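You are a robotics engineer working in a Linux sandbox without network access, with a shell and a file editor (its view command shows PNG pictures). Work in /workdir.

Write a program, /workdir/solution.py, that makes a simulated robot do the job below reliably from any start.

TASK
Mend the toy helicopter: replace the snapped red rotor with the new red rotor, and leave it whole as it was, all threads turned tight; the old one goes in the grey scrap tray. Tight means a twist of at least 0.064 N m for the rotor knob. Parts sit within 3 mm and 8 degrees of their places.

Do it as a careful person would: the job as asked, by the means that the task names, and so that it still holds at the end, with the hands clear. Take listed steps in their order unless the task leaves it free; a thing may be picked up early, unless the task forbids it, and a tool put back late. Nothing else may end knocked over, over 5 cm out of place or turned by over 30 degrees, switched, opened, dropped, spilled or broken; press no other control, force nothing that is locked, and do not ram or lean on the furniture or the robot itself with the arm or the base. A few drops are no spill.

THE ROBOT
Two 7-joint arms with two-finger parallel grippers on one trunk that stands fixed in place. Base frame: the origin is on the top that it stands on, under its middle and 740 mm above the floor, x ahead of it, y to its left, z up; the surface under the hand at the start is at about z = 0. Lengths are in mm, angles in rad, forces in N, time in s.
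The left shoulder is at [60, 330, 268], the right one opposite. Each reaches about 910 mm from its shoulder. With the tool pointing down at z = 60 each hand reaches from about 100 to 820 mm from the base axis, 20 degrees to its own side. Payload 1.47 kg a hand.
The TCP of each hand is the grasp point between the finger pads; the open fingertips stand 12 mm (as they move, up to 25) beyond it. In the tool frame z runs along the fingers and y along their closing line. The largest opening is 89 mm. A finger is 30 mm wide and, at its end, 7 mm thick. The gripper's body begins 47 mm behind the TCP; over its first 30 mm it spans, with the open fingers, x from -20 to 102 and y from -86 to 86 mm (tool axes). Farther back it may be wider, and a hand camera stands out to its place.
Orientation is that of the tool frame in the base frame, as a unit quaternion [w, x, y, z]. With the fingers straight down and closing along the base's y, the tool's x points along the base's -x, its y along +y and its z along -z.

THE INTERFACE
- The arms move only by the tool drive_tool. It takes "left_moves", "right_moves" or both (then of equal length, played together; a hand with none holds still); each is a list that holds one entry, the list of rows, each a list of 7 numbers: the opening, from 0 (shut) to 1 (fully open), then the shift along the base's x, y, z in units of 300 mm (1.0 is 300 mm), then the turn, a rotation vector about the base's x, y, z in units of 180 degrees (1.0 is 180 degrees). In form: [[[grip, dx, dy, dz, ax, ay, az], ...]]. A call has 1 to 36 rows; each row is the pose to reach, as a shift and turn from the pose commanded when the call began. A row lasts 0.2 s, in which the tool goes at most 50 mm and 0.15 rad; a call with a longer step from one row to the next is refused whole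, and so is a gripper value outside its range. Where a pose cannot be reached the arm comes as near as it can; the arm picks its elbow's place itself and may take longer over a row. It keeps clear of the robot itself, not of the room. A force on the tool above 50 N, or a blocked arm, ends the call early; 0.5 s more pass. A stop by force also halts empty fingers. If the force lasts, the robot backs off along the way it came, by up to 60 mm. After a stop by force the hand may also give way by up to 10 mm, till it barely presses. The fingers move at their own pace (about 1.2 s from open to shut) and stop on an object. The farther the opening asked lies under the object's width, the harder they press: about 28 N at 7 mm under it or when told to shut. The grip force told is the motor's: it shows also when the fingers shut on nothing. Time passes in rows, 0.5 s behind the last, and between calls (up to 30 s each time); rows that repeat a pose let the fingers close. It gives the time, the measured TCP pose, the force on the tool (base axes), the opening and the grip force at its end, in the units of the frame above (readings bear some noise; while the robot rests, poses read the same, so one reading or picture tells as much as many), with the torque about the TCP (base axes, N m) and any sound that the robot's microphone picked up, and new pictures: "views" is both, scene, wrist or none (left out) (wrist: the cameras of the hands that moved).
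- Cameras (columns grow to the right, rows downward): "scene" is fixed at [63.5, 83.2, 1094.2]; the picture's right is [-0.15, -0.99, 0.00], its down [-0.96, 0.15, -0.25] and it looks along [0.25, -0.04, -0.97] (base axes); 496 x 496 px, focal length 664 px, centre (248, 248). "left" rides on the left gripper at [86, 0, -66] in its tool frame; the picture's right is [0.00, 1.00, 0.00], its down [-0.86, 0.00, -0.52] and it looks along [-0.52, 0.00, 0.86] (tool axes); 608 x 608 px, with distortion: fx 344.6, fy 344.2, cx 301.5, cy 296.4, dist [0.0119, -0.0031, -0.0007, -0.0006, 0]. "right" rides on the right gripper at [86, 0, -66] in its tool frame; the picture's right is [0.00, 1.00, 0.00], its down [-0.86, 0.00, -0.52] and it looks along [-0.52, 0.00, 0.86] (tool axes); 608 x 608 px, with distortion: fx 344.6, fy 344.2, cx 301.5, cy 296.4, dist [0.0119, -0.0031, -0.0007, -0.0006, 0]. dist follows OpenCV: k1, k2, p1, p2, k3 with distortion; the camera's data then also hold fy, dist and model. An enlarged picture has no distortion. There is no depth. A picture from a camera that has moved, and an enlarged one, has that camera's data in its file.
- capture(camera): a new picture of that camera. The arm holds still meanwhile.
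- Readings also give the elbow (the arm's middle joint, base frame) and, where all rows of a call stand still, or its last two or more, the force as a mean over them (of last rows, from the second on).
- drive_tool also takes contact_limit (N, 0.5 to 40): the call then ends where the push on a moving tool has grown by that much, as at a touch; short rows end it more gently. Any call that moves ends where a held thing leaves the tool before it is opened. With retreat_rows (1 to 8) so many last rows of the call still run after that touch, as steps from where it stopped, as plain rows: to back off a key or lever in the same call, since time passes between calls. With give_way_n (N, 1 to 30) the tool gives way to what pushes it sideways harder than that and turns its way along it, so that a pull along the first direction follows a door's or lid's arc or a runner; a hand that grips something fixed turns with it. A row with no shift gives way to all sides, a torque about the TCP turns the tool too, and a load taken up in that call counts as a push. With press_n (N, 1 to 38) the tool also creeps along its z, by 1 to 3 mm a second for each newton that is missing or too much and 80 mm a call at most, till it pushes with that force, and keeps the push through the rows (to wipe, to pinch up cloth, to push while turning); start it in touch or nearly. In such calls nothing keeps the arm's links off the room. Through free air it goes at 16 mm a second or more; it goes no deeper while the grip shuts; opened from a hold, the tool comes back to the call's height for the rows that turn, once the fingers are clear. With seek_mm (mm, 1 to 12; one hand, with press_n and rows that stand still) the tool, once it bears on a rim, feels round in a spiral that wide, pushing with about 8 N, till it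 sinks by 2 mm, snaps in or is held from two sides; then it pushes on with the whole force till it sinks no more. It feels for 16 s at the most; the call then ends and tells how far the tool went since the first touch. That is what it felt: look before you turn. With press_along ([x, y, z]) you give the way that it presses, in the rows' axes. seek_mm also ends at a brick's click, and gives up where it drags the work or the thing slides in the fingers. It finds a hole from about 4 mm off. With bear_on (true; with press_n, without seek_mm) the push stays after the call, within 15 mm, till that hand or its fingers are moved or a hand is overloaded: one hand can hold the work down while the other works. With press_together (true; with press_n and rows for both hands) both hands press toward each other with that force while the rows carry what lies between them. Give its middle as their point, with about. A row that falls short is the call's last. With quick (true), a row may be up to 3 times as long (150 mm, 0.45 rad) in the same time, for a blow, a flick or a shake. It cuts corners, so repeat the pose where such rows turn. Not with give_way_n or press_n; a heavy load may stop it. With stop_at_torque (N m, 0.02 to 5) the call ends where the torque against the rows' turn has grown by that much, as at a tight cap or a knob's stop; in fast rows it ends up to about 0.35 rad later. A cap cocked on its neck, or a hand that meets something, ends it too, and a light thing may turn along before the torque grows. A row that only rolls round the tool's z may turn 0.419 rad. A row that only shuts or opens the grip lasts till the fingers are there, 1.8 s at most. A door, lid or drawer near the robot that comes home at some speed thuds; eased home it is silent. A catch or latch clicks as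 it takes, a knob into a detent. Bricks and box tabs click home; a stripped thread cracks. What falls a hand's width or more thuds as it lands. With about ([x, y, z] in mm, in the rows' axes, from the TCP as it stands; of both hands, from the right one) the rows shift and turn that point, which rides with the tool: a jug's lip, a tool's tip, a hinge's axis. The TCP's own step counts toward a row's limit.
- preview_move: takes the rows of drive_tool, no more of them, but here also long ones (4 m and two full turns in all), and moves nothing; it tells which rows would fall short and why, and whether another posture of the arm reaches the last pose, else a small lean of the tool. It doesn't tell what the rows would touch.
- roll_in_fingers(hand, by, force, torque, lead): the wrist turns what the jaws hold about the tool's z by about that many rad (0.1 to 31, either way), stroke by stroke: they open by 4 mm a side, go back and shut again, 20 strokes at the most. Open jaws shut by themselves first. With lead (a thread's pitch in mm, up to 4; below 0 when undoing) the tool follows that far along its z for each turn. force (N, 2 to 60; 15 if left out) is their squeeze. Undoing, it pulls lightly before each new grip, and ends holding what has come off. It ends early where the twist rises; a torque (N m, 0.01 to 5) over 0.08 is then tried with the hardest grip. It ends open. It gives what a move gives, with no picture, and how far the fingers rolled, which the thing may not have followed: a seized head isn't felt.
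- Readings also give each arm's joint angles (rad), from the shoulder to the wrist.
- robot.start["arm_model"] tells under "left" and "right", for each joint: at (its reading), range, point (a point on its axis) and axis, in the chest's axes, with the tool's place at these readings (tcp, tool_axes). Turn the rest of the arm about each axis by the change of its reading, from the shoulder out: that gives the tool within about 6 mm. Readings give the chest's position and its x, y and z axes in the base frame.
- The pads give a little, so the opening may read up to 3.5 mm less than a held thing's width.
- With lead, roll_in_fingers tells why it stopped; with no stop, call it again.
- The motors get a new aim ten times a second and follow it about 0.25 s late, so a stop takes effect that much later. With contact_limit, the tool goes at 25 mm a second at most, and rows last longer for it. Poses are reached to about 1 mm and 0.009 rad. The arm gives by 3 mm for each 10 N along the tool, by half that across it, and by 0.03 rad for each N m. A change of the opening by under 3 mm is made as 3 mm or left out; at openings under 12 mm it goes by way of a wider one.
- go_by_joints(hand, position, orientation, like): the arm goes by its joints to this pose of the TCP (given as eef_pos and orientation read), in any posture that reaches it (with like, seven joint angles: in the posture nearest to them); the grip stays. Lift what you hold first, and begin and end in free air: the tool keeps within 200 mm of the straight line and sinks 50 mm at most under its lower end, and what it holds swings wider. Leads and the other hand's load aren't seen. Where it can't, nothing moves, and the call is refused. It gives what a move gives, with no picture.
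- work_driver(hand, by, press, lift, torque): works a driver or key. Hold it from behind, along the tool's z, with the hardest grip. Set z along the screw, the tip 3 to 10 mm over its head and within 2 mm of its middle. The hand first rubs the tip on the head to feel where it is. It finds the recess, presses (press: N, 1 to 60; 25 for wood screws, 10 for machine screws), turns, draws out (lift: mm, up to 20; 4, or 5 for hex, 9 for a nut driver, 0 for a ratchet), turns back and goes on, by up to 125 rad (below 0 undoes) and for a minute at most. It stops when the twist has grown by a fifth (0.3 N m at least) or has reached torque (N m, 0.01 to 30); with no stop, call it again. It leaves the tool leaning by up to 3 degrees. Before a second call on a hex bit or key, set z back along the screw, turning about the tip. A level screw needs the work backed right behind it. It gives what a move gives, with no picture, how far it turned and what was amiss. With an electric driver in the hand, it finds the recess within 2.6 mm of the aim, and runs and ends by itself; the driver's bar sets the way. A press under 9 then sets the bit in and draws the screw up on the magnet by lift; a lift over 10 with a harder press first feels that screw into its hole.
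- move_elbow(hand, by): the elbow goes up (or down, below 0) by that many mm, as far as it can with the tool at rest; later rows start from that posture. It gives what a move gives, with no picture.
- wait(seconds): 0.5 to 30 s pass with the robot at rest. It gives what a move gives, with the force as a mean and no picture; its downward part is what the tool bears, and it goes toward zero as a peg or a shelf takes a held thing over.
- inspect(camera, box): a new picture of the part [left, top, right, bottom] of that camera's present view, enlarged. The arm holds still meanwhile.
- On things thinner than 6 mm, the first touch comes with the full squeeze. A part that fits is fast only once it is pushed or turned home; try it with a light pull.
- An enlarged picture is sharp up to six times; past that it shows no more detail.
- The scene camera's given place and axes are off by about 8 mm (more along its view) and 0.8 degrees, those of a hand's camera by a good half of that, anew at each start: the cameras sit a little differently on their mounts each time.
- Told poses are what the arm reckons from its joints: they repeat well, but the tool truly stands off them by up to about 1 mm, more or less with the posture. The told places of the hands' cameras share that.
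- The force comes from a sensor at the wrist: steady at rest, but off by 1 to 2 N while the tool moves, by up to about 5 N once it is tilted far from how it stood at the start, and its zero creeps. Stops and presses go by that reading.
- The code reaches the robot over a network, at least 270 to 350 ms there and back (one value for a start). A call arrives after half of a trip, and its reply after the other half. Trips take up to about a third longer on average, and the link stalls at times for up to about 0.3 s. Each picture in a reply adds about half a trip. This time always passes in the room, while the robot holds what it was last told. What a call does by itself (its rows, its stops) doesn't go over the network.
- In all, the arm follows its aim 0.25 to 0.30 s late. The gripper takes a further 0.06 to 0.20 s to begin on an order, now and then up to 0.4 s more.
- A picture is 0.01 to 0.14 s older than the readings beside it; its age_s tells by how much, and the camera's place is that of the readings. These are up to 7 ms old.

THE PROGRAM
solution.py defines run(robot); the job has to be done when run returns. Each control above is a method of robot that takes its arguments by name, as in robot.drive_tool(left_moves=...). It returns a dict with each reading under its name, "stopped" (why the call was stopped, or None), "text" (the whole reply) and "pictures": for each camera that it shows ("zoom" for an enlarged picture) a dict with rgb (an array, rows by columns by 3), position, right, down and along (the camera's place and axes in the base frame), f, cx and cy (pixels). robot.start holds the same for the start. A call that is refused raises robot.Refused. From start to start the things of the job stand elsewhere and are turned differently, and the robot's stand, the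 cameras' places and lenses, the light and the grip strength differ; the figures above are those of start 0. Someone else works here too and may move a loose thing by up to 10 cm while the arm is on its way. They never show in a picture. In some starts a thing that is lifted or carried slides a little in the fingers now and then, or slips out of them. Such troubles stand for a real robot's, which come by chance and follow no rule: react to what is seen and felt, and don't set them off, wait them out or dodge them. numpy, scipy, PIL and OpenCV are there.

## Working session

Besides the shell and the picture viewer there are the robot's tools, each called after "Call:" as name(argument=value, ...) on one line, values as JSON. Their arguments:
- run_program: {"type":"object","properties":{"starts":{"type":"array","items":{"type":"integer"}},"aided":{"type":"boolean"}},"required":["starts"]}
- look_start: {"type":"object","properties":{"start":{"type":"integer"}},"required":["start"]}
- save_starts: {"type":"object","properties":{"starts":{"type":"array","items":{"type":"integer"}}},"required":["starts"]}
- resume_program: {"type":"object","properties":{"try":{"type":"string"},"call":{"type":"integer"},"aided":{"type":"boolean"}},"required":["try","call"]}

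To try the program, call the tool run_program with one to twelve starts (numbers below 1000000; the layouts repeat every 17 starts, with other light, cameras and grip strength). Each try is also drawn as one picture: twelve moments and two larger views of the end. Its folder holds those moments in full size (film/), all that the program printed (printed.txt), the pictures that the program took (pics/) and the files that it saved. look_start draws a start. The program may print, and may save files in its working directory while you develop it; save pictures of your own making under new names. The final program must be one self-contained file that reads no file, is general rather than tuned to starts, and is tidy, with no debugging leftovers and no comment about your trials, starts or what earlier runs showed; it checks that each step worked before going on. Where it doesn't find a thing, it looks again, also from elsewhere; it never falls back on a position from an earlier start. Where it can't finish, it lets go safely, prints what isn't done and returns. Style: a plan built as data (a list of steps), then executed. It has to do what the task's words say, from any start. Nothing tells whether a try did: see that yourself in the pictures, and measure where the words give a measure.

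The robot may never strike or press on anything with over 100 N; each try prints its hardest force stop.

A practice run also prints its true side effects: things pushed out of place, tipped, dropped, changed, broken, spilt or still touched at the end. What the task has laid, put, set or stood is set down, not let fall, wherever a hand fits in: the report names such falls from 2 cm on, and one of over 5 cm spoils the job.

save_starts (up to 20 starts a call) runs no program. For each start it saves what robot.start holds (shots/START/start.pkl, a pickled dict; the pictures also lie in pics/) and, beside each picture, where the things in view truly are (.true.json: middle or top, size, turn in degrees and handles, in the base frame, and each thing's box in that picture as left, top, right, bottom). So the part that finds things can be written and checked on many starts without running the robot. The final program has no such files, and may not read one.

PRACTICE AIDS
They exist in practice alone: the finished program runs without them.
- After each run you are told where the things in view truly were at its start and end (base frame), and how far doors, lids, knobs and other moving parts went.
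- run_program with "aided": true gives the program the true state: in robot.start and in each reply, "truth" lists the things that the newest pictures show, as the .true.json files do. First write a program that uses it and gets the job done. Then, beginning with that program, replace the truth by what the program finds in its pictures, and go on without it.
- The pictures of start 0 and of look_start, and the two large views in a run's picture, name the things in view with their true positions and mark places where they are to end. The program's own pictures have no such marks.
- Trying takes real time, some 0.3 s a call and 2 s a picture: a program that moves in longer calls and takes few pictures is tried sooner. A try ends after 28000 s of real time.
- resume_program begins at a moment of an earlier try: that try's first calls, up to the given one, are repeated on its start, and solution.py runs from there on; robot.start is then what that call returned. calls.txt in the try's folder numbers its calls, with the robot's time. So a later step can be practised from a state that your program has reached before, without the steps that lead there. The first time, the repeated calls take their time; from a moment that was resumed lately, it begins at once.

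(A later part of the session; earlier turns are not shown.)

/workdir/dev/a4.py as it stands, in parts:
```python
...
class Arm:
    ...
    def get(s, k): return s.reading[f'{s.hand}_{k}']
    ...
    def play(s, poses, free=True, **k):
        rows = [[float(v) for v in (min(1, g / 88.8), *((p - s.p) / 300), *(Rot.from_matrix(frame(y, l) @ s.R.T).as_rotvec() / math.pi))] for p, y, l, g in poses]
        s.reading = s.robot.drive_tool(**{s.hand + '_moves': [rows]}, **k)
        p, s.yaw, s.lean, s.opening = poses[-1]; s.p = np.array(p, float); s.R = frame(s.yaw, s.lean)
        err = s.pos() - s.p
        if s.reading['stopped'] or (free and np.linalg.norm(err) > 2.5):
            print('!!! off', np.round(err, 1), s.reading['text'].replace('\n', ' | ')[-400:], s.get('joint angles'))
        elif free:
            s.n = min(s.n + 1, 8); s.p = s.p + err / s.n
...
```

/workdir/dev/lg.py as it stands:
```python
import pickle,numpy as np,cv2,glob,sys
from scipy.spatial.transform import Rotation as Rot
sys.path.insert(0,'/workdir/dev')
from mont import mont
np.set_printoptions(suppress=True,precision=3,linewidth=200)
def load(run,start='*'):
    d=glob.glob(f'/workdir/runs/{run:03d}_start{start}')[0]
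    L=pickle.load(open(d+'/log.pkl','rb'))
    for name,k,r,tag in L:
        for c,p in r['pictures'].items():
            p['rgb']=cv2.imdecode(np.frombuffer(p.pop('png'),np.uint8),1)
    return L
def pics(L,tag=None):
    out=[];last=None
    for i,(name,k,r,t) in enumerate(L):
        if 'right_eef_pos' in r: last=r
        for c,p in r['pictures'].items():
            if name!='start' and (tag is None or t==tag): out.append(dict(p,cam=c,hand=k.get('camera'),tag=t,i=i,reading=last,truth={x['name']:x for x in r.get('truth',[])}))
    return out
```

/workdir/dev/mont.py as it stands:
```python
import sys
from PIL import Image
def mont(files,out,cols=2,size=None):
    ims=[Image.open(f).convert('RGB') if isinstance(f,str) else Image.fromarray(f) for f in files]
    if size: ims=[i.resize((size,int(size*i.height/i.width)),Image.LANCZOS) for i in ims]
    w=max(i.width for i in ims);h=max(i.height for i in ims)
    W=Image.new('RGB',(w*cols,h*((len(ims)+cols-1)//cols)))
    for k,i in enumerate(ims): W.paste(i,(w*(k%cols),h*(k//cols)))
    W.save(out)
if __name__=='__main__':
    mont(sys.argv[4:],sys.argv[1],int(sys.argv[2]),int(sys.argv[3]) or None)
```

```bash
cd /workdir; cat tab.py | head -30; python tab.py; ls shots/0 shots/0/pics; head -c 1500 shots/0/pics/000_scene.true.json
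```

```text
import json,pickle,glob
for i in range(17):
    d=pickle.load(open(f'shots/{i}/start.pkl','rb'))
    T={}
    for f in glob.glob(f'shots/{i}/pics/*.true.json'):
        for t in json.load(open(f))['things']:
            T[t['name']]=t
    print('---',i,'L',d['left_eef_pos'],'R',d['right_eef_pos'],'cam',d['pictures']['scene']['position'],d['pictures']['scene']['f'], 'sh',d['arm_model']['left']['point'][0],d['arm_model']['right']['point'][0], d['chest position'])
    for n,t in sorted(T.items()):
        print('   ',n,t.get('centre',t.get('top')),t.get('size'),t.get('yaw'),t.get('foot_top_z'))
--- 0 L [426.6, 178.5, 285.2] R [435.7, -240.0, 336.4] cam [  63.5   83.2 1094.2] 664.1 sh [60.0, 330.0, 0.0] [60.0, -330.0, 0.0] [0.0, -0.1, 268.0]
    cream spares tray [351.0, -154.0, 7.0] [240.0, 140.0, 14.0] -81.0 [0.0, 14.0]
    grey scrap tray [347.0, 234.0, 10.0] [240.0, 140.0, 20.0] -98.0 [0.0, 20.0]
    heli tray left [347.0, 234.0, 4.0] [234.0, 134.0] -98.0 None
    helicopter leaflet [614.0, -196.0, 133.0] [420.0, 193.0, 265.0] -95.0 [0.0, 265.0]
    new red rotor [351.0, -154.0, 11.0] [172.0, 21.0, 14.0] -81.0 [4.0, 18.0]
    rotor knob [159.0, -38.0, 119.0] [28.0, 28.0, 15.0] -122.0 [111.0, 126.0]
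    snapped red rotor [162.0, -23.0, 73.0] [141.0, 21.0, 14.0] -102.0 [66.0, 80.0]
    teal painting t-shirt [563.0, 170.0, 37.0] None None None
    toy helicopter [178.0, -7.0, 61.0] [162.0, 60.0, 121.0] -122.0 [0.0, 121.0]
    yellow rotor [159.0, -38.0, 103.0] [172.0, 21.0, 14.0] -14.0 [96.0, 110.0]
--- 1 L [446.1, 490.2, 327.8] R [462.2, 19.5, 359.0] cam [-94.7  24.1 780.3] 220.9 sh [60.0, 330.0, 0.0] [60.0, -330.0, 0.0] [0.0, -0.0, 268.0]
    cream spares tray [294.0, -145.0, 7.0] [240.0, 140.0, 14.0] -99.0 [0.0, 14.0]
    grey scrap tray [276.0, 414.0, 10.0] [240.0, 140.0, 20.0] -105.0 [0.0, 20.0]
    helicopter leaflet [534.0, -175.0, 133.0] [420.0, 193.0, 265.0] -86.0 [0.0, 265.0]
    new red rotor [294.0, -145.0, 11.0] [172.0, 21.0, 14.0] -99.0 [4.0, 18.0]
    rotor knob [214.0, 77.0, 119.0] [28.0, 28.0, 15.0] -104.0 [111.0, 126.0]
    snapped red rotor [212.0, 92.0, 73.0] [141.0, 21.0, 14.0] -84.0 [66.0, 80.0]
    teal painting t-shirt [513.0, 220.0, 37.0] None None None
    toy helicopter [223.0, 113.0, 61.0] [162.0, 60.0, 121.0] -104.0 [0.0, 121.0]
    yellow rotor [214.0, 77.0, 103.0] [172.0, 21.0, 14.0] 3.0 [96.0, 110.0]
--- 2 L [444.6, 355.6, 339.6] R [508.9, -43.9, 349.0] cam [-137.3  -29.5 1067.8] 632.8 sh [60.0, 330.0, 0.0] [60.0, -330.0, 0.0] [-0.0, 0.0, 267.9]
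    cream spares tray [334.0, -196.0, 7.0] [240.0, 140.0, 14.0] -92.0 [0.0, 14.0]
    grey scrap tray [374.0, 358.0, 10.0] [240.0, 140.0, 20.0] -86.0 [0.0, 20.0]
    heli tray left [374.0, 358.0, 4.0] [234.0, 134.0] -86.0 None
    helicopter leaflet [562.0, -238.0, 133.0] [420.0, 193.0, 265.0] -101.0 [0.0, 265.0]
    new red rotor [334.0, -196.0, 11.0] [172.0, 21.0, 14.0] -92.0 [4.0, 18.0]
    rotor knob [199.0, 61.0, 119.0] [28.0, 28.0, 15.0] -143.0 [111.0, 126.0]
    snapped red rotor [208.0, 74.0, 73.0] [141.0, 21.0, 14.0] -123.0 [66.0, 80.0]
    teal painting t-shirt [563.0, 171.0, 37.0] None None None
    toy helicopter [229.0, 84.0, 61.0] [162.0, 60.0, 121.0] -143.0 [0.0, 121.0]
    yellow rotor [199.0, 61.0, 103.0] [172.0, 21.0, 14.0] -35.0 [96.0, 110.0]
--- 3 L [344.7, 308.9, 367.5] R [518.3, -28.5, 321.5] cam [  49.9  400.  1043. ] 509.7 sh [60.0, 330.0, 0.0] [60.0, -330.0, 0.0] [-0.1, 0.1, 268.3]
    cream spares tray [309.0, -196.0, 7.0] [240.0, 140.0, 14.0] -88.0 [0.0, 14.0]
    grey scrap tray [277.0, 375.0, 10.0] [240.0, 140.0, 20.0] -56.0 [0.0, 20.0]
    heli tray left [277.0, 375.0, 4.0] [234.0, 134.0] -56.0 None
    helicopter leaflet [552.0, -195.0, 133.0] [420.0, 193.0, 265.0] -99.0 [0.0, 265.0]
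    new red rotor [309.0, -196.0, 11.0] [172.0, 21.0, 14.0] -88.0 [4.0, 18.0]
    rotor knob [225.0, 58.0, 119.0] [28.0, 28.0, 15.0] -97.0 [111.0, 126.0]
    rotor spacer [225.0, 58.0, 88.0] [18.0, 17.0, 16.0] -97.0 [80.0, 96.0]
    snapped red rotor [221.0, 73.0, 73.0] [141.0, 21.0, 14.0] -77.0 [66.0, 80.0]
    teal painting t-shirt [513.0, 221.0, 37.0] None None None
    toy helicopter [229.0, 95.0, 61.0] [162.0, 60.0, 121.0] -97.0 [0.0, 121.0]
    yellow rotor [225.0, 58.0, 103.0] [172.0, 21.0, 14.0] 11.0 [96.0, 110.0]
--- 4 L [384.1, 470.7, 322.3] R [391.3, 7.4, 386.2] cam [  19.6   39.2 1086. ] 444.3 sh [60.0, 330.0, 0.0] [60.0, -330.0, 0.0] [0.1, -0.1, 267.9]
    cream spares tray [363.0, -134.0, 7.0] [240.0, 140.0, 14.0] -89.0 [0.0, 14.0]
    grey scrap tray [344.0, 447.0, 10.0] [240.0, 140.0, 20.0] -93.0 [0.0, 20.0]
    heli tray left [344.0, 447.0, 4.0] [234.0, 134.0] -93.0 None
    helicopter leaflet [597.0, -65.0, 133.0] [420.0, 193.0, 265.0] -86.0 [0.0, 265.0]
    new red rotor [363.0, -134.0, 11.0] [172.0, 21.0, 14.0] -89.0 [4.0, 18.0]
    rotor knob [256.0, 128.0, 119.0] [28.0, 28.0, 15.0] -141.0 [111.0, 126.0]
    rotor spacer [256.0, 128.0, 88.0] [18.0, 17.0, 16.0] -141.0 [80.0, 96.0]
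    snapped red rotor [264.0, 141.0, 73.0] [141.0, 21.0, 14.0] -121.0 [66.0, 80.0]
    teal painting t-shirt [563.0, 270.0, 37.0] None None None
    toy helicopter [285.0, 151.0, 61.0] [162.0, 60.0, 121.0] -141.0 [0.0, 121.0]
    yellow rotor [256.0, 128.0, 103.0] [172.0, 21.0, 14.0] -33.0 [96.0, 110.0]
--- 5 L [418.0, 441.9, 344.4] R [501.8, -6.4, 287.9] cam [ -29.4   61.9 1093.3] 562.8 sh [60.0, 330.0, 0.0] [60.0, -330.0, 0.0] [-0.0, 0.1, 267.9]
    cream spares tray [355.0, -229.0, 7.0] [240.0, 140.0, 14.0] -74.0 [0.0, 14.0]
    grey scrap tray [314.0, 368.0, 10.0] [240.0, 140.0, 20.0] -80.0 [0.0, 20.0]
    heli tray left [314.0, 368.0, 4.0] [234.0, 134.0] -80.0 None
    helicopter leaflet [575.0, -166.0, 133.0] [420.0, 193.0, 265.0] -89.0 [0.0, 265.0]
    new red rotor [355.0, -229.0, 11.0] [172.0, 21.0, 14.0] -74.0 [4.0, 18.0]
    rotor knob [223.0, 93.0, 119.0] [28.0, 28.0, 15.0] -41.0 [111.0, 126.0]
    snapped red rotor [208.0, 98.0, 73.0] [141.0, 21.0, 14.0] -21.0 [66.0, 80.0]
    teal painting t-shirt [563.0, 171.0, 37.0] None None None
    toy helicopter [195.0, 117.0, 61.0] [162.0, 60.0, 121.0] -41.0 [0.0, 121.0]
    yellow rotor [223.0, 93.0, 103.0] [172.0, 21.0, 14.0] 67.0 [96.0, 110.0]
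--- 6 L [442.2, 474.2, 336.0] R [462.1, -26.0, 294.7] cam [  43.7 -713.1  554.2] 617.8 sh [60.0, 330.0, 0.0] [60.0, -330.0, 0.0] [0.3, -0.1, 268.0]
    cream spares tray [248.0, -143.0, 7.0] [240.0, 140.0, 14.0] -90.0 [0.0, 14.0]
    grey scrap tray [269.0, 405.0, 10.0] [240.0, 140.0, 20.0] -101.0 [0.0, 20.0]
    heli tray left [269.0, 405.0, 4.0] [234.0, 134.0] -101.0 None
    helicopter leaflet [496.0, -155.0, 133.0] [420.0, 193.0, 265.0] -87.0 [0.0, 265.0]
    new red rotor [248.0, -143.0, 11.0] [172.0, 21.0, 14.0] -90.0 [4.0, 18.0]
    rotor knob [259.0, 93.0, 119.0] [28.0, 28.0, 15.0] -94.0 [111.0, 126.0]
    rotor spacer [259.0, 93.0, 88.0] [18.0, 17.0, 16.0] -94.0 [80.0, 96.0]
    snapped red rotor [255.0, 107.0, 73.0] [141.0, 21.0, 14.0] -74.0 [66.0, 80.0]
    teal painting t-shirt [463.0, 270.0, 37.0] None None None
    toy helicopter [262.0, 129.0, 61.0] [162.0, 60.0, 121.0] -94.0 [0.0, 121.0]
    yellow rotor [259.0, 93.0, 103.0] [172.0, 21.0, 14.0] 14.0 [96.0, 110.0]
--- 7 L [317.5, -44.4, 389.6] R [365.9, -389.6, 309.1] cam [ -229.7 -1217.5   809.6] 681.4 sh [60.0, 330.0, 0.0] [60.0, -330.0, 0.0] [-0.0, -0.1, 268.1]
    cream spares tray [236.0, -415.0, 7.0] [240.0, 140.0, 14.0] -112.0 [0.0, 14.0]
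    grey scrap tray [199.0, 146.0, 10.0] [240.0, 140.0, 20.0] -78.0 [0.0, 20.0]
    heli tray left [199.0, 146.0, 4.0] [234.0, 134.0] -78.0 None
    helicopter leaflet [503.0, -425.0, 133.0] [420.0, 193.0, 265.0] -90.0 [0.0, 265.0]
    new red rotor [236.0, -415.0, 11.0] [172.0, 21.0, 14.0] -112.0 [4.0, 18.0]
    rotor knob [194.0, -210.0, 119.0] [28.0, 28.0, 15.0] -107.0 [111.0, 126.0]
    rotor spacer [194.0, -210.0, 88.0] [18.0, 17.0, 16.0] -107.0 [80.0, 96.0]
    snapped red rotor [193.0, -195.0, 73.0] [141.0, 21.0, 14.0] -87.0 [66.0, 80.0]
    teal painting t-shirt [463.0, -30.0, 37.0] None None None
    toy helicopter [204.0, -175.0, 61.0] [162.0, 60.0, 121.0] -107.0 [0.0, 121.0]
    yellow rotor [194.0, -210.0, 103.0] [172.0, 21.0, 14.0] 1.0 [96.0, 110.0]
--- 8 L [363.8, 145.0, 318.4] R [371.2, -125.1, 374.0] cam [ 165.9 -802.3  651. ] 618.7 sh [60.0, 330.0, 0.0] [60.0, -330.0, 0.0] [-0.0, -0.1, 267.9]
    cream spares tray [279.0, -242.0, 7.0] [240.0, 140.0, 14.0] -99.0 [0.0, 14.0]
    grey scrap tray [298.0, 309.0, 10.0] [240.0, 140.0, 20.0] -76.0 [0.0, 20.0]
    heli tray left [298.0, 309.0, 4.0] [234.0, 134.0] -76.0 None
    helicopter leaflet [538.0, -215.0, 133.0] [420.0, 193.0, 265.0] -83.0 [0.0, 265.0]
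    new red rotor [279.0, -242.0, 11.0] [172.0, 21.0, 14.0] -99.0 [4.0, 18.0]
    rotor knob [168.0, -19.0, 119.0] [28.0, 28.0, 15.0] -122.0 [111.0, 126.0]
    rotor spacer [168.0, -19.0, 88.0] [18.0, 17.0, 16.0] -122.0 [80.0, 96.0]
    snapped red rotor [171.0, -4.0, 73.0] [141.0, 21.0, 14.0] -102.0 [66.0, 80.0]
    teal painting t-shirt [513.0, 120.0, 37.0] None None None
    toy helicopter [187.0, 13.0, 61.0] [162.0, 60.0, 121.0] -122.0 [0.0, 121.0]
    yellow rotor [168.0, -19.0, 103.0] [172.0, 21.0, 14.0] -14.0 [96.0, 110.0]
--- 9 L [394.6, 470.9, 382.0] R [390.0, 33.3, 330.7] cam [-119.1  104.5 1064.8] 660.6 sh [60.0, 330.0, 0.0] [60.0, -330.0, 0.0] [0.0, -0.1, 268.0]
    cream spares tray [351.0, -71.0, 7.0] [240.0, 140.0, 14.0] -80.0 [0.0, 14.0]
    grey scrap tray [334.0, 443.0, 10.0] [240.0, 140.0, 20.0] -74.0 [0.0, 20.0]
    heli tray left [334.0, 443.0, 4.0] [234.0, 134.0] -74.0 None
    helicopter leaflet [619.0, -69.0, 133.0] [420.0, 193.0, 265.0] -87.0 [0.0, 265.0]
    new red rotor [351.0, -71.0, 11.0] [172.0, 21.0, 14.0] -80.0 [4.0, 18.0]
    rotor knob [227.0, 162.0, 119.0] [28.0, 28.0, 15.0] -103.0 [111.0, 126.0]
    snapped red rotor [225.0, 178.0, 73.0] [141.0, 21.0, 14.0] -83.0 [66.0, 80.0]
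    teal painting t-shirt [563.0, 270.0, 37.0] None None None
    toy helicopter [236.0, 198.0, 61.0] [162.0, 60.0, 121.0] -103.0 [0.0, 121.0]
    yellow rotor [228.0, 162.0, 103.0] [172.0, 21.0, 14.0] 5.0 [96.0, 110.0]
--- 10 L [347.9, 386.3, 335.2] R [318.5, 33.6, 381.9] cam [ -68.1  172.  1091.8] 681.4 sh [60.0, 330.0, 0.0] [60.0, -330.0, 0.0] [0.1, -0.0, 267.9]
    cream spares tray [345.0, -62.0, 7.0] [240.0, 140.0, 14.0] -109.0 [0.0, 14.0]
    grey scrap tray [362.0, 433.0, 10.0] [240.0, 140.0, 20.0] -104.0 [0.0, 20.0]
    heli tray left [362.0, 433.0, 4.0] [234.0, 134.0] -104.0 None
    helicopter leaflet [576.0, -157.0, 133.0] [420.0, 193.0, 265.0] -93.0 [0.0, 265.0]
    new red rotor [345.0, -62.0, 11.0] [172.0, 21.0, 14.0] -109.0 [4.0, 18.0]
    rotor knob [272.0, 150.0, 119.0] [28.0, 28.0, 15.0] -73.0 [111.0, 126.0]
    rotor spacer [272.0, 150.0, 88.0] [18.0, 17.0, 16.0] -73.0 [80.0, 96.0]
    snapped red rotor [262.0, 162.0, 73.0] [141.0, 21.0, 14.0] -53.0 [66.0, 80.0]
    teal painting t-shirt [563.0, 270.0, 37.0] None None None
    toy helicopter [261.0, 185.0, 61.0] [162.0, 60.0, 121.0] -73.0 [0.0, 121.0]
    yellow rotor [272.0, 150.0, 103.0] [172.0, 21.0, 14.0] 35.0 [96.0, 110.0]
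--- 11 L [375.8, 470.7, 335.0] R [387.1, 57.7, 316.5] cam [  47.7 -657.5  653.3] 674.6 sh [60.0, 330.0, 0.0] [60.0, -330.0, 0.0] [0.0, 0.0, 267.9]
    cream spares tray [292.0, -210.0, 7.0] [240.0, 140.0, 14.0] -96.0 [0.0, 14.0]
    grey scrap tray [259.0, 368.0, 10.0] [240.0, 140.0, 20.0] -84.0 [0.0, 20.0]
    heli tray left [259.0, 368.0, 4.0] [234.0, 134.0] -84.0 None
    helicopter leaflet [513.0, -143.0, 133.0] [420.0, 193.0, 265.0] -94.0 [0.0, 265.0]
    new red rotor [292.0, -210.0, 11.0] [172.0, 21.0, 14.0] -96.0 [4.0, 18.0]
    rotor knob [243.0, 135.0, 119.0] [28.0, 28.0, 15.0] -156.0 [111.0, 126.0]
    rotor spacer [243.0, 135.0, 88.0] [18.0, 17.0, 16.0] -156.0 [80.0, 96.0]
    snapped red rotor [254.0, 146.0, 73.0] [141.0, 21.0, 14.0] -136.0 [66.0, 80.0]
    teal painting t-shirt [513.0, 220.0, 37.0] None None None
    toy helicopter [277.0, 150.0, 61.0] [162.0, 60.0, 121.0] -156.0 [0.0, 121.0]
    yellow rotor [243.0, 135.0, 103.0] [172.0, 21.0, 14.0] -48.0 [96.0, 110.0]
--- 12 L [395.8, 481.4, 373.9] R [506.4, 17.2, 311.2] cam [7.0000e-01 3.0140e+02 1.0826e+03] 507.3 sh [60.0, 330.0, 0.0] [60.0, -330.0, 0.0] [-0.1, 0.1, 268.1]
    cream spares tray [358.0, -123.0, 7.0] [240.0, 140.0, 14.0] -101.0 [0.0, 14.0]
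    grey scrap tray [304.0, 484.0, 10.0] [240.0, 140.0, 20.0] -83.0 [0.0, 20.0]
    heli tray left [304.0, 484.0, 4.0] [234.0, 134.0] -83.0 None
    helicopter leaflet [572.0, -114.0, 133.0] [420.0, 193.0, 265.0] -91.0 [0.0, 265.0]
    new red rotor [358.0, -123.0, 11.0] [172.0, 21.0, 14.0] -101.0 [4.0, 18.0]
    rotor knob [314.0, 115.0, 119.0] [28.0, 28.0, 15.0] -112.0 [111.0, 126.0]
    snapped red rotor [314.0, 131.0, 73.0] [141.0, 21.0, 14.0] -92.0 [66.0, 80.0]
    teal painting t-shirt [563.0, 271.0, 37.0] None None None
    toy helicopter [327.0, 149.0, 61.0] [162.0, 60.0, 121.0] -112.0 [0.0, 121.0]
    yellow rotor [314.0, 115.0, 103.0] [172.0, 21.0, 14.0] -4.0 [96.0, 110.0]
--- 13 L [333.7, 319.6, 361.8] R [390.2, -34.3, 280.1] cam [-168.6  558.   906.7] 681.4 sh [60.0, 330.0, 0.0] [60.0, -330.0, 0.0] [0.0, -0.0, 267.8]
    cream spares tray [306.0, -100.0, 7.0] [240.0, 140.0, 14.0] -91.0 [0.0, 14.0]
    grey scrap tray [321.0, 425.0, 10.0] [240.0, 140.0, 20.0] -99.0 [0.0, 20.0]
    heli tray left [321.0, 425.0, 4.0] [234.0, 134.0] -99.0 None
    helicopter leaflet [536.0, -139.0, 133.0] [420.0, 193.0, 265.0] -88.0 [0.0, 265.0]
    new red rotor [306.0, -100.0, 11.0] [172.0, 21.0, 14.0] -91.0 [4.0, 18.0]
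    rotor knob [344.0, 95.0, 119.0] [28.0, 28.0, 15.0] -69.0 [111.0, 126.0]
    rotor spacer [344.0, 95.0, 88.0] [18.0, 17.0, 16.0] -69.0 [80.0, 96.0]
    snapped red rotor [334.0, 107.0, 73.0] [141.0, 21.0, 14.0] -49.0 [66.0, 80.0]
    teal painting t-shirt [513.0, 220.0, 37.0] None None None
    toy helicopter [330.0, 130.0, 61.0] [162.0, 60.0, 121.0] -69.0 [0.0, 121.0]
    yellow rotor [344.0, 95.0, 103.0] [172.0, 21.0, 14.0] 39.0 [96.0, 110.0]
--- 14 L [414.6, 488.8, 321.2] R [387.5, 60.1, 346.1] cam [ -52.9  -34.3 1074.2] 599.5 sh [60.0, 330.0, 0.0] [60.0, -330.0, 0.0] [-0.1, 0.1, 267.9]
    cream spares tray [320.0, -52.0, 7.0] [240.0, 140.0, 14.0] -91.0 [0.0, 14.0]
    grey scrap tray [325.0, 452.0, 10.0] [240.0, 140.0, 20.0] -97.0 [0.0, 20.0]
    heli tray left [325.0, 452.0, 4.0] [234.0, 134.0] -97.0 None
    helicopter leaflet [514.0, -101.0, 133.0] [420.0, 193.0, 265.0] -93.0 [0.0, 265.0]
    new red rotor [320.0, -52.0, 11.0] [172.0, 21.0, 14.0] -91.0 [4.0, 18.0]
    rotor knob [230.0, 138.0, 119.0] [28.0, 28.0, 15.0] -166.0 [111.0, 126.0]
    rotor spacer [230.0, 138.0, 88.0] [18.0, 17.0, 16.0] -166.0 [80.0, 96.0]
    snapped red rotor [243.0, 147.0, 73.0] [141.0, 21.0, 14.0] -146.0 [66.0, 80.0]
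    teal painting t-shirt [513.0, 271.0, 37.0] None None None
    toy helicopter [266.0, 147.0, 61.0] [162.0, 60.0, 121.0] -166.0 [0.0, 121.0]
    yellow rotor [230.0, 138.0, 103.0] [172.0, 21.0, 14.0] -58.0 [96.0, 110.0]
--- 15 L [422.1, 487.8, 321.9] R [386.5, 63.7, 333.5] cam [ -87.7  153.4 1104.6] 610.5 sh [60.0, 330.0, 0.0] [60.0, -330.0, 0.0] [-0.0, 0.0, 268.0]
    cream spares tray [287.0, -114.0, 7.0] [240.0, 140.0, 14.0] -84.0 [0.0, 14.0]
    grey scrap tray [243.0, 477.0, 10.0] [240.0, 140.0, 20.0] -64.0 [0.0, 20.0]
    helicopter leaflet [519.0, -70.0, 133.0] [420.0, 193.0, 265.0] -88.0 [0.0, 265.0]
    new red rotor [287.0, -114.0, 11.0] [172.0, 21.0, 14.0] -84.0 [4.0, 18.0]
    rotor knob [183.0, 81.0, 119.0] [28.0, 28.0, 15.0] -64.0 [111.0, 126.0]
    snapped red rotor [172.0, 91.0, 73.0] [141.0, 21.0, 14.0] -44.0 [66.0, 80.0]
    teal painting t-shirt [463.0, 271.0, 37.0] None None None
    toy helicopter [167.0, 114.0, 61.0] [162.0, 60.0, 121.0] -64.0 [0.0, 121.0]
    yellow rotor [183.0, 81.0, 103.0] [172.0, 21.0, 14.0] 44.0 [96.0, 110.0]
--- 16 L [385.8, 320.0, 296.1] R [522.2, -13.7, 294.2] cam [ -39.3  146.2 1031.7] 541.1 sh [60.0, 330.0, 0.0] [60.0, -330.0, 0.0] [0.1, -0.1, 268.1]
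    cream spares tray [384.0, -108.0, 7.0] [240.0, 140.0, 14.0] -73.0 [0.0, 14.0]
    grey scrap tray [338.0, 392.0, 10.0] [240.0, 140.0, 20.0] -108.0 [0.0, 20.0]
    heli tray left [338.0, 392.0, 4.0] [234.0, 134.0] -108.0 None
    helicopter leaflet [620.0, -117.0, 133.0] [420.0, 193.0, 265.0] -94.0 [0.0, 265.0]
    new red rotor [384.0, -108.0, 11.0] [172.0, 21.0, 14.0] -73.0 [4.0, 18.0]
    rotor knob [357.0, 121.0, 119.0] [28.0, 28.0, 15.0] -62.0 [111.0, 126.0]
    rotor spacer [357.0, 121.0, 88.0] [18.0, 17.0, 16.0] -62.0 [80.0, 96.0]
    snapped red rotor [345.0, 131.0, 73.0] [141.0, 21.0, 14.0] -42.0 [66.0, 80.0]
    teal painting t-shirt [563.0, 271.0, 37.0] None None None
    toy helicopter [340.0, 154.0, 61.0] [162.0, 60.0, 121.0] -62.0 [0.0, 121.0]
    yellow rotor [357.0, 121.0, 103.0] [172.0, 21.0, 14.0] 46.0 [96.0, 110.0]
shots/0:
pics
start.pkl

shots/0/pics:
000_left.json
000_left.png
000_left.true.json
000_right.json
000_right.png
000_right.true.json
000_scene.json
000_scene.png
000_scene.true.json
{"time_s": 0.0, "things": [{"name": "toy helicopter", "centre": [178.0, -7.0, 61.0], "size": [162.0, 60.0, 121.0], "yaw": -122.0, "tilt": 0, "foot_top_z": [0.0, 121.0], "box": [237, 301, 330, 363]}, {"name": "new red rotor", "centre": [351.0, -154.0, 11.0], "size": [172.0, 21.0, 14.0], "yaw": -81.0, "tilt": 0, "foot_top_z": [4.0, 18.0], "box": [302, 196, 397, 233]}, {"name": "yellow rotor", "centre": [159.0, -38.0, 103.0], "size": [172.0, 21.0, 14.0], "yaw": -14.0, "tilt": 0, "foot_top_z": [96.0, 110.0], "box": [299, 273, 317, 387]}, {"name": "rotor knob", "centre": [159.0, -38.0, 119.0], "size": [28.0, 28.0, 15.0], "yaw": -122.0, "tilt": 0, "foot_top_z": [111.0, 126.0], "box": [300, 318, 319, 338]}, {"name": "snapped red rotor", "centre": [162.0, -23.0, 73.0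], "size": [141.0, 21.0, 14.0], "yaw": -102.0, "tilt": 0, "foot_top_z": [66.0, 80.0], "box": [251, 323, 342, 339]}, {"name": "heli tray left", "top": [347.0, 234.0, 4.0], "size": [234.0, 134.0], "yaw": -98.0}, {"name": "teal painting t-shirt", "centre": [563.0, 170.0, 37.0], "corners": [[616.0, 65.0, 6.0], [608.0, 256.0, 4.0], [492.0, 275.0, 5.0], [484.0, 149.0, 8.0]], "top_z": 124.0, "own_corners": [[483.0, 171.0, 2.0], [557.0, 182.0, 1.0], [612.0, 77.0, 1.0], [509.0, 253.0, 1.0]], "lies_open": 0.19, "neck": [647.0, 157.0, 5.0], "box": [92, 76, 202, 181]}, {"name": "grey scrap tray", "centre": [347.0, 234.0, 10.0], "size": [240.0, 140.0, 20.0], "yaw": -98.0, "tilt": 0, "foot_top_z": [0.0, 20.0], "box": [50, 208, 196, 293
```

```bash
cd /workdir/dev; python - <<'E'
from lg import *
from sol import *
ims=[]
for s in range(9):
    L=load(14,s); P=pics(L,'survey')
    ims.append(P[3]['rgb'])
    print(s,[ (np.round(p['reading'][p['hand']+'_eef_pos']),np.round(p['reading'][p['hand']+'_elbow'])) for p in P])
mont(ims,'/tmp/a.png',3)
E
```

```text
0 [(array([350., 420., 350.]), array([-60., 319., 540.])), (array([ 350., -280.,  350.]), array([ -43., -431.,  528.])), (array([350., 180., 350.]), array([-51., 315., 544.])), (array([351., -42., 350.]), array([  50., -344.,  565.]))]
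1 [(array([350., 419., 349.]), array([-54., 295., 541.])), (array([ 349., -280.,  350.]), array([ -69., -332.,  536.])), (array([350., 180., 351.]), array([-58., 289., 538.])), (array([350., -40., 350.]), array([  20., -309.,  562.]))]
2 [(array([350., 420., 350.]), array([-47., 276., 540.])), (array([ 350., -280.,  350.]), array([ -71., -265.,  527.])), (array([351., 181., 351.]), array([-61., 267., 533.])), (array([350., -41., 350.]), array([ -14., -259.,  548.]))]
3 [(array([350., 420., 350.]), array([-64., 347., 538.])), (array([ 350., -280.,  350.]), array([ -70., -266.,  528.])), (array([350., 179., 350.]), array([-42., 338., 547.])), (array([350., -40., 350.]), array([ -10., -260.,  549.]))]
4 [(array([350., 420., 350.]), array([-61., 324., 540.])), (array([ 350., -280.,  350.]), array([ -70., -331.,  536.])), (array([351., 181., 351.]), array([-50., 319., 544.])), (array([351., -41., 350.]), array([  21., -309.,  562.]))]
5 [(array([350., 420., 350.]), array([-63., 332., 539.])), (array([ 349., -280.,  350.]), array([ -73., -296.,  532.])), (array([350., 181., 351.]), array([-49., 326., 545.])), (array([350., -39., 350.]), array([   5., -288.,  558.]))]
6 [(array([350., 420., 350.]), array([-59., 315., 541.])), (array([ 350., -279.,  350.]), array([ -71., -319.,  535.])), (array([350., 180., 351.]), array([-52., 312., 543.])), (array([350., -40., 350.]), array([  17., -303.,  561.]))]
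7 [(array([332., 165., 371.]), array([-28., 382., 547.])), (array([ 350., -280.,  350.]), array([ -70., -327.,  536.])), (array([332., -76., 373.]), array([100., 277., 558.])), (array([350., -41., 350.]), array([  18., -307.,  562.]))]
8 [(array([351., 420., 350.]), array([-67., 369., 534.])), (array([ 350., -280.,  349.]), array([ -66., -356.,  536.])), (array([350., 181., 350.]), array([-37., 354., 549.])), (array([351., -41., 350.]), array([  28., -319.,  564.]))]
```

View /tmp/a.png

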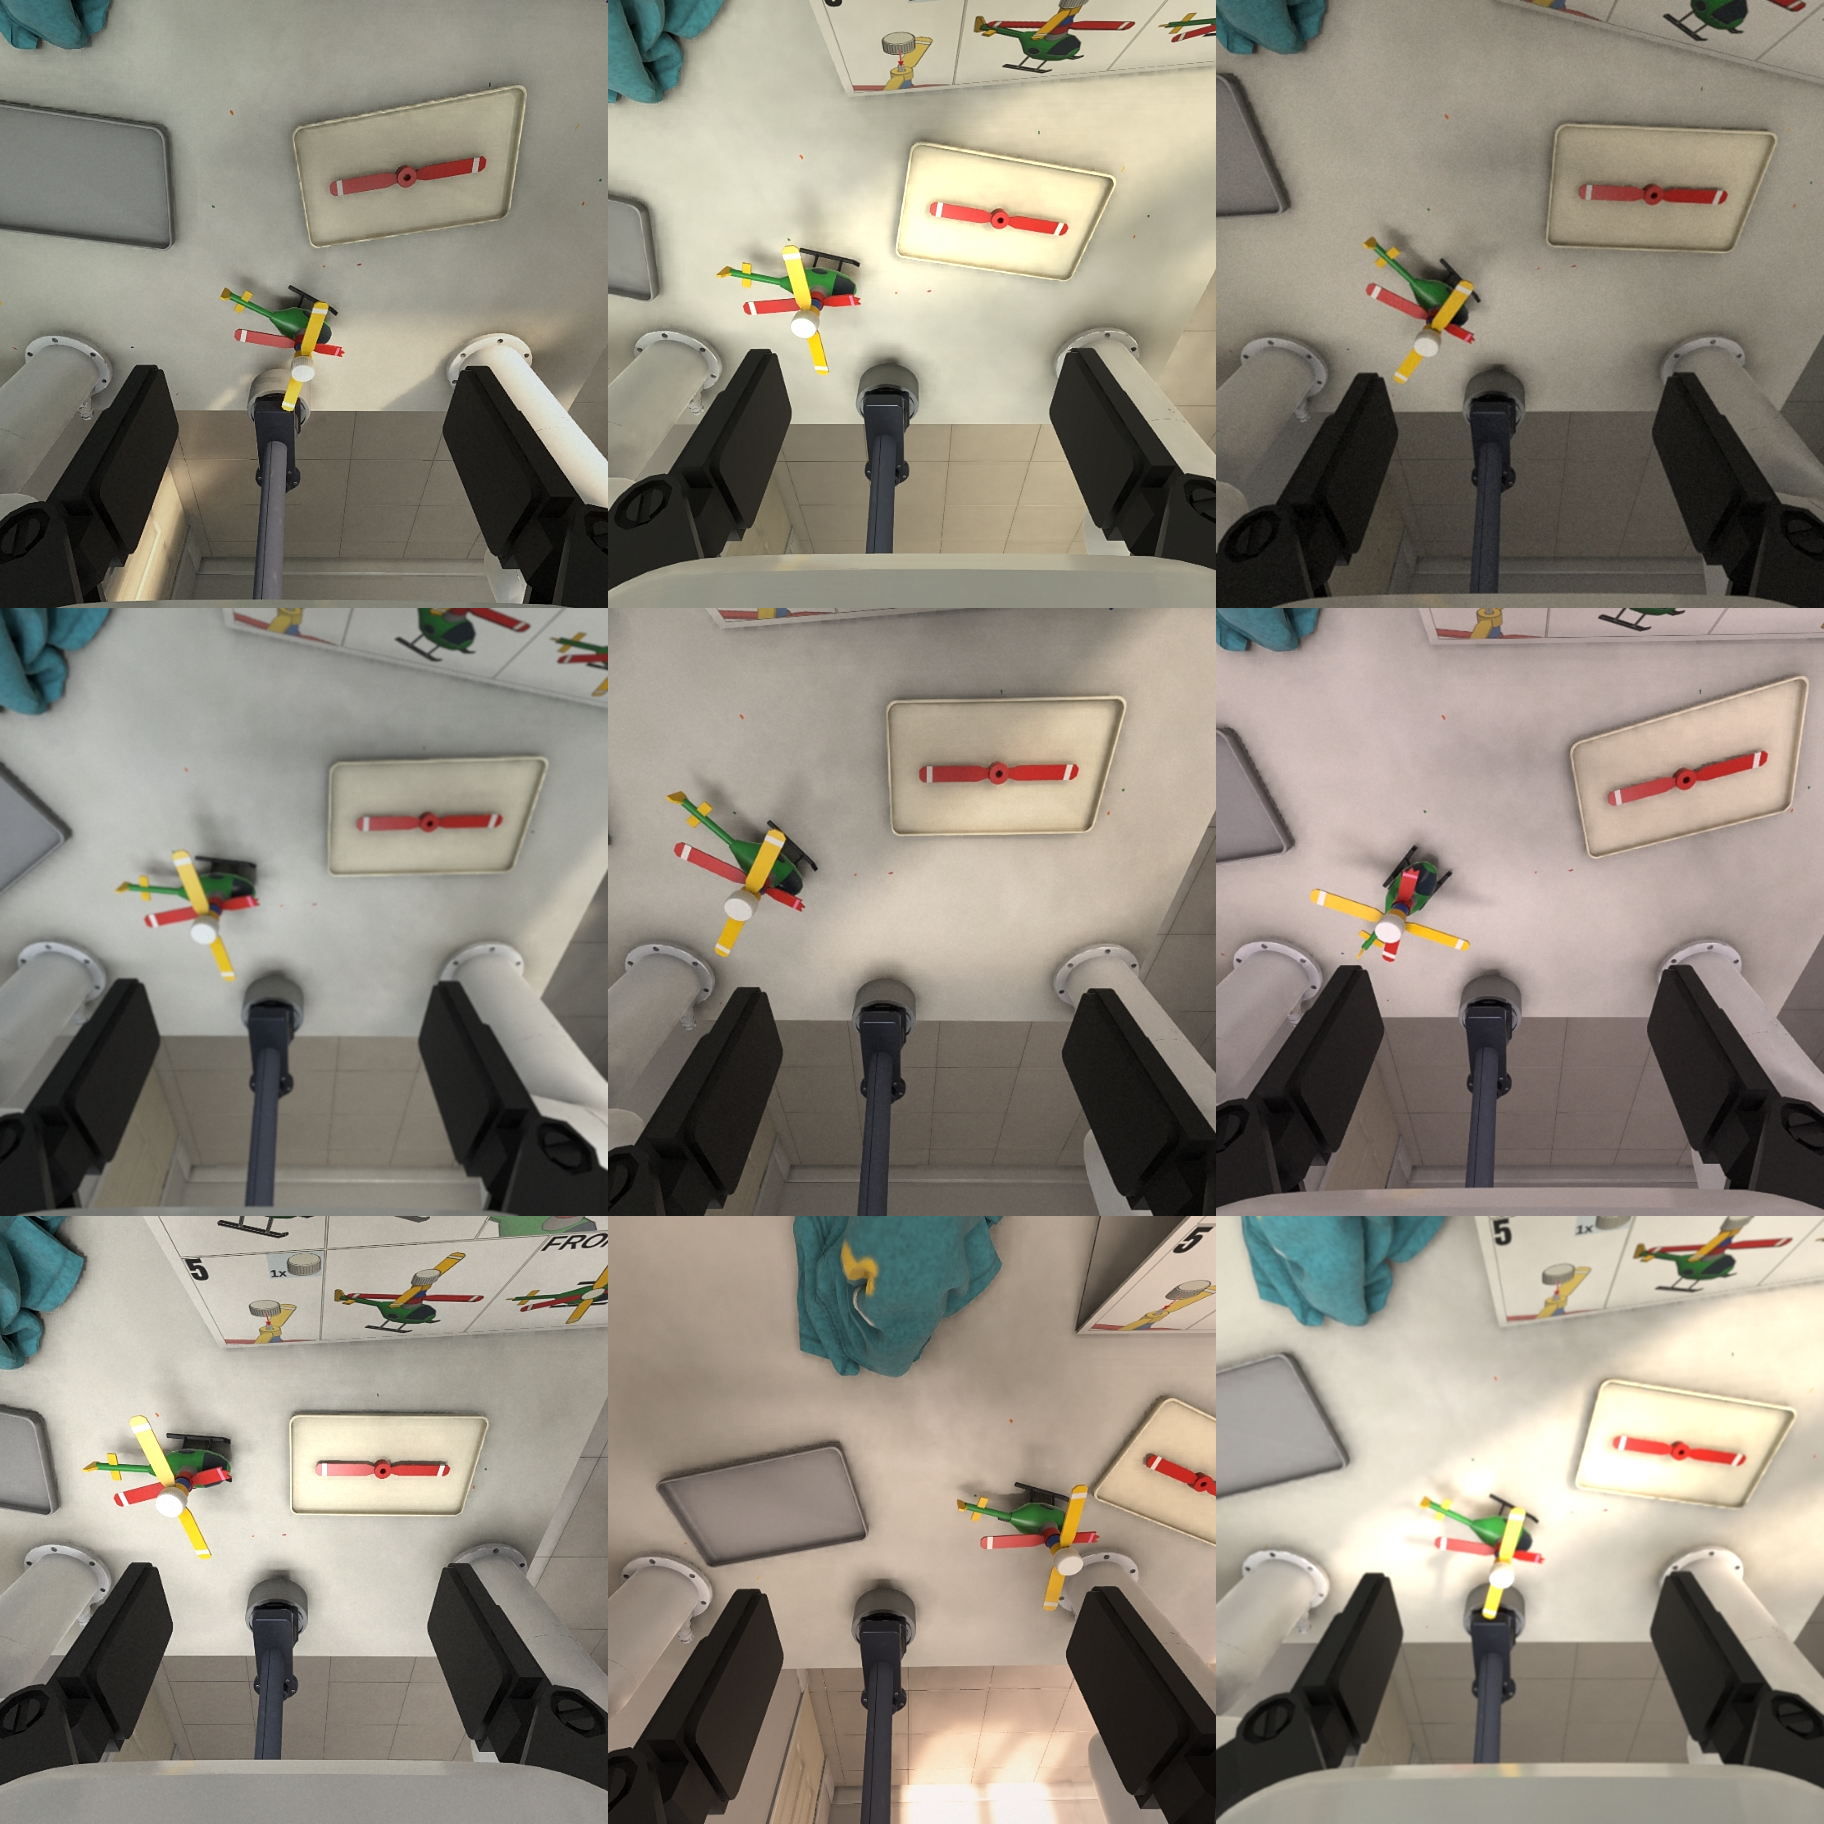

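```bash
cd /workdir/dev; python - <<'E'
from lg import *
seen=set()
for r in range(3,14):
    try: L=load(r)
    except Exception as e: continue
    for n,k,x,t in L:
        if x.get('stopped'):
            print(r,n,{a:b for a,b in k.items() if 'moves' not in a},repr(x['stopped']),x['right_ft_force'],x['right_ft_torque'])
print(L[-1][2].keys()); 
print([x for n,k,x,t in L if n=='drive_tool'][-1]['text'])
E
sed -n '/^def run/,$p' a4.py | tail -n +14; cat /workdir/runs/013_start16/printed.txt | cut -c1-190 | tail -50
```

```text
13 drive_tool {'stop_at_torque': 0.04} 'stopped in row 7 (right hand): the torque grew by the amount asked; the commanded pose is now the measured one' [0.1, -0.7, 0.9] [0.09, 0.04, 0.02]
dict_keys(['stopped', 'text', 'taken', 'truth', 'pictures'])
time: 519.9
left_eef_pos: [339.7, 440.0, 349.2]
left_orientation: [0.001, 1.0, 0.003, -0.003]
left_ft_force: [0.4, -0.3, -0.3]
left_ft_torque: [0.04, 0.05, -0.02]
left_grip_width: 45.2
left_gripper_force: 0.1
left_joint angles: [-0.113, -0.606, -0.182, 2.224, -0.103, 1.524, -0.251]
left_elbow: [-65.0, 325.0, 538.2]
right_eef_pos: [357.8, 120.7, 133.2]
right_orientation: [-0.002, 0.693, 0.721, 0.001]
right_ft_force: [0.1, -0.7, 0.9]
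right_ft_torque: [0.09, 0.04, 0.02]
right_grip_width: 27.6
right_gripper_force: 28.3
right_joint angles: [-1.454, -0.452, 2.351, 1.883, 0.393, 0.965, -0.892]
right_elbow: [78.0, -166.1, 515.0]
right joints allow a turn about the tool's z of: [4.189, -2.269]
chest position: [0.1, -0.1, 268.1]
chest axes: [[1.0, 0.0, 0.0], [0.0, 1.0, 0.0], [0.0, 0.0, 1.0]]
stopped in row 7 (right hand): the torque grew by the amount asked; the commanded pose is now the measured one
    robot.start.update(robot.wait(seconds=0.5)); robot.start.setdefault('arm_model', {'left': {'point': [[60, 330]]}, 'right': {'point': [[60, -330]]}})
    R, L = Arm(robot, 'right'), Arm(robot, 'left')
    R.opening = 0
    upd(robot.start)
    M = np.array([357.3, 120.5, 0])
    TIP = 25.2
    def setdown(arm, p, name):
        arm.go(p + [0, 0, 6]); f0 = arm.get('ft_force')[2]
        for d in (0, -1.5, -3, -4.5):
            arm.go(p + [0, 0, d], free=False, hold=2); arm.show('set')
            if arm.get('ft_force')[2] - f0 > 1.2: break
        z = arm.pos()[2]
        arm.go([p[0], p[1], z], free=False); arm.go(opening=45); look(arm, 'set_' + name, [p[0], p[1], z - 18], 80)
        arm.go([p[0], p[1], z + 35]); look(arm, 'table_' + name, [p[0], p[1], z - 18], 70)
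        return np.array([p[0], p[1], z])
    def pull(arm, name, zb, yaw):
        arm.go(M + [0, 0, 190], yaw=yaw, opening=45)
        arm.go(M + [0, 0, 155]); look(arm, 'stack_' + name, M + [0, 0, zb + 15], 70)
        arm.go(M + [0, 0, zb + 2 + TIP]); look(arm, 'pre_' + name, M + [0, 0, zb + 10], 80)
        arm.go(opening=0); arm.show('shut')
        arm.go(M + [0, 0, 121 + 20 + 2 + TIP], step=15); arm.show('pulled'); look(arm, 'held_' + name, M + [0, 0, 130], 100)
        if name != 'spacer':
            arm.go(arm.p + arm.R @ [0, 22, 0]); look(arm, 'heldside_' + name, M + [0, 0, 130], 110)
        tr('toy helicopter', 'yellow rotor', 'rotor spacer', 'snapped red rotor')

    a0, span = R.bearing(M) + D(130), -D(260)
    ALL = ('rotor knob', 'toy helicopter', 'yellow rotor', 'new red rotor')
    R.go(M + [0, 0, 156], yaw=a0)
    for z in (150, 148, 146, 144, 142, 140):
        R.go(M + [0, 0, z], free=False, hold=2); R.show('z%d' % z)
    look(R, 'on'); tr(*ALL)
    z = R.pos()[2]
    for k in range(12):
        p = M + [0, 0, z]; dz = np.array([0, 0, 3.0]); n = 12
        R.play([(p - dz, a0, 0, 0)] + [(p - dz, a0 + span * i / n, 0, 0) for i in range(1, n + 1)], free=False, stop_at_torque=0.04); R.show('turned')
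        look(R, 'turned'); tr(*ALL)
        if R.reading['stopped']: break
        z = R.pos()[2]
        p = M + [0, 0, z]
        R.play([(p, a0 + span, 0, 0)] * 2 + [(p, a0 + span, 0, 42)] + [(p, a0 + span * (1 - i / n), 0, 42) for i in range(1, n + 1)])
        R.go(opening=0)
z150 t 450.6 [357.5, 121.3, 149.3] cmd [357.3 120.5 150. ] yaw 187 F [-0.1, -0.7, -0.1] T [0.1, -0.02, 0.0] w 27.6 28.2 []
z148 t 452.1 [357.5, 121.5, 147.1] cmd [357.3 120.5 148. ] yaw 187 F [-0.4, -1.1, 0.3] T [0.15, -0.05, 0.0] w 27.6 27.6 []
z146 t 453.6 [356.5, 121.6, 145.0] cmd [357.3 120.5 146. ] yaw 187 F [-0.2, -1.1, 0.0] T [0.16, -0.02, 0.01] w 27.6 27.5 []
z144 t 455.1 [356.7, 120.9, 143.2] cmd [357.3 120.5 144. ] yaw 187 F [-0.2, -0.9, 0.1] T [0.13, -0.03, 0.01] w 27.6 27.6 []
z142 t 456.6 [357.1, 120.8, 141.7] cmd [357.3 120.5 142. ] yaw 187 F [0.4, -0.7, 0.4] T [0.13, 0.0, 0.0] w 27.6 27.7 []
z140 t 458.1 [356.6, 120.7, 139.3] cmd [357.3 120.5 140. ] yaw 187 F [-0.4, -0.6, -0.3] T [0.05, -0.04, 0.0] w 27.6 27.9 []
     [('rotor knob', [356.0, 121.0, 125.0], 113.0, 0), ('toy helicopter', [331.0, 148.0, 61.0], -47.0, 0), ('yellow rotor', [357.0, 121.0, 103.0], 62.0, 0), ('new red rotor', [356.0, 121.0, 
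turned t 463.5 [358.5, 121.4, 138.2] cmd [357.3 120.5 136.3] yaw -73 F [-0.6, -2.2, 4.8] T [0.05, 0.11, 0.01] w 27.6 27.8 []
     [('rotor knob', [359.0, 121.0, 124.0], -147.0, 0), ('toy helicopter', [337.0, 151.0, 61.0], -55.0, 0), ('yellow rotor', [359.0, 121.0, 103.0], 53.0, 0), ('new red rotor', [359.0, 121.0,
turned t 475.6 [356.8, 120.8, 136.5] cmd [357.3 120.5 135.2] yaw -73 F [0.0, -1.6, 2.3] T [0.13, 0.01, 0.02] w 27.6 27.9 []
     [('rotor knob', [357.0, 122.0, 123.0], -47.0, 0), ('toy helicopter', [339.0, 154.0, 61.0], -61.0, 0), ('yellow rotor', [356.0, 122.0, 103.0], 48.0, 0), ('new red rotor', [357.0, 122.0, 
turned t 486.8 [357.6, 121.2, 135.7] cmd [357.3 120.5 133.5] yaw -73 F [0.2, -1.1, 3.4] T [0.05, 0.0, 0.02] w 28.1 28.1 []
     [('rotor knob', [358.0, 121.0, 122.0], 53.0, 0), ('toy helicopter', [342.0, 155.0, 61.0], -65.0, 0), ('yellow rotor', [357.0, 121.0, 103.0], 45.0, 0), ('new red rotor', [358.0, 121.0, 7
turned t 498.0 [357.7, 121.4, 134.8] cmd [357.3 120.5 132.7] yaw -73 F [-1.0, -1.4, 4.3] T [0.08, -0.01, 0.02] w 27.6 28.5 []
     [('rotor knob', [358.0, 121.0, 122.0], 153.0, 0), ('toy helicopter', [345.0, 156.0, 61.0], -70.0, 0), ('yellow rotor', [358.0, 121.0, 103.0], 40.0, 0), ('new red rotor', [358.0, 121.0, 
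turned t 510.3 [358.1, 121.1, 133.8] cmd [357.3 120.5 131.8] yaw -73 F [0.5, -0.9, 3.1] T [0.09, 0.0, 0.02] w 27.2 27.3 []
     [('rotor knob', [358.0, 120.0, 121.0], -107.0, 0), ('toy helicopter', [348.0, 156.0, 61.0], -75.0, 0), ('yellow rotor', [358.0, 120.0, 103.0], 35.0, 0), ('new red rotor', [359.0, 121.0,
!!! off [0.5 0.2 2.4]  28.3 | right_joint angles: [-1.454, -0.452, 2.351, 1.883, 0.393, 0.965, -0.892] | right_elbow: [78.0, -166.1, 515.0] | right joints allow a turn about the tool's z of:
turned t 519.9 [357.8, 120.7, 133.2] cmd [357.3 120.5 130.8] yaw -73 F [0.1, -0.7, 0.9] T [0.09, 0.04, 0.02] w 27.6 28.3 ['stopped in row 7 (right hand): the torque grew by the amount asked;
     [('rotor knob', [358.0, 120.0, 121.0], 159.0, 0), ('toy helicopter', [346.0, 155.0, 61.0], -72.0, 0), ('yellow rotor', [357.0, 120.0, 103.0], 15.0, 0), ('new red rotor', [358.0, 120.0, 
```

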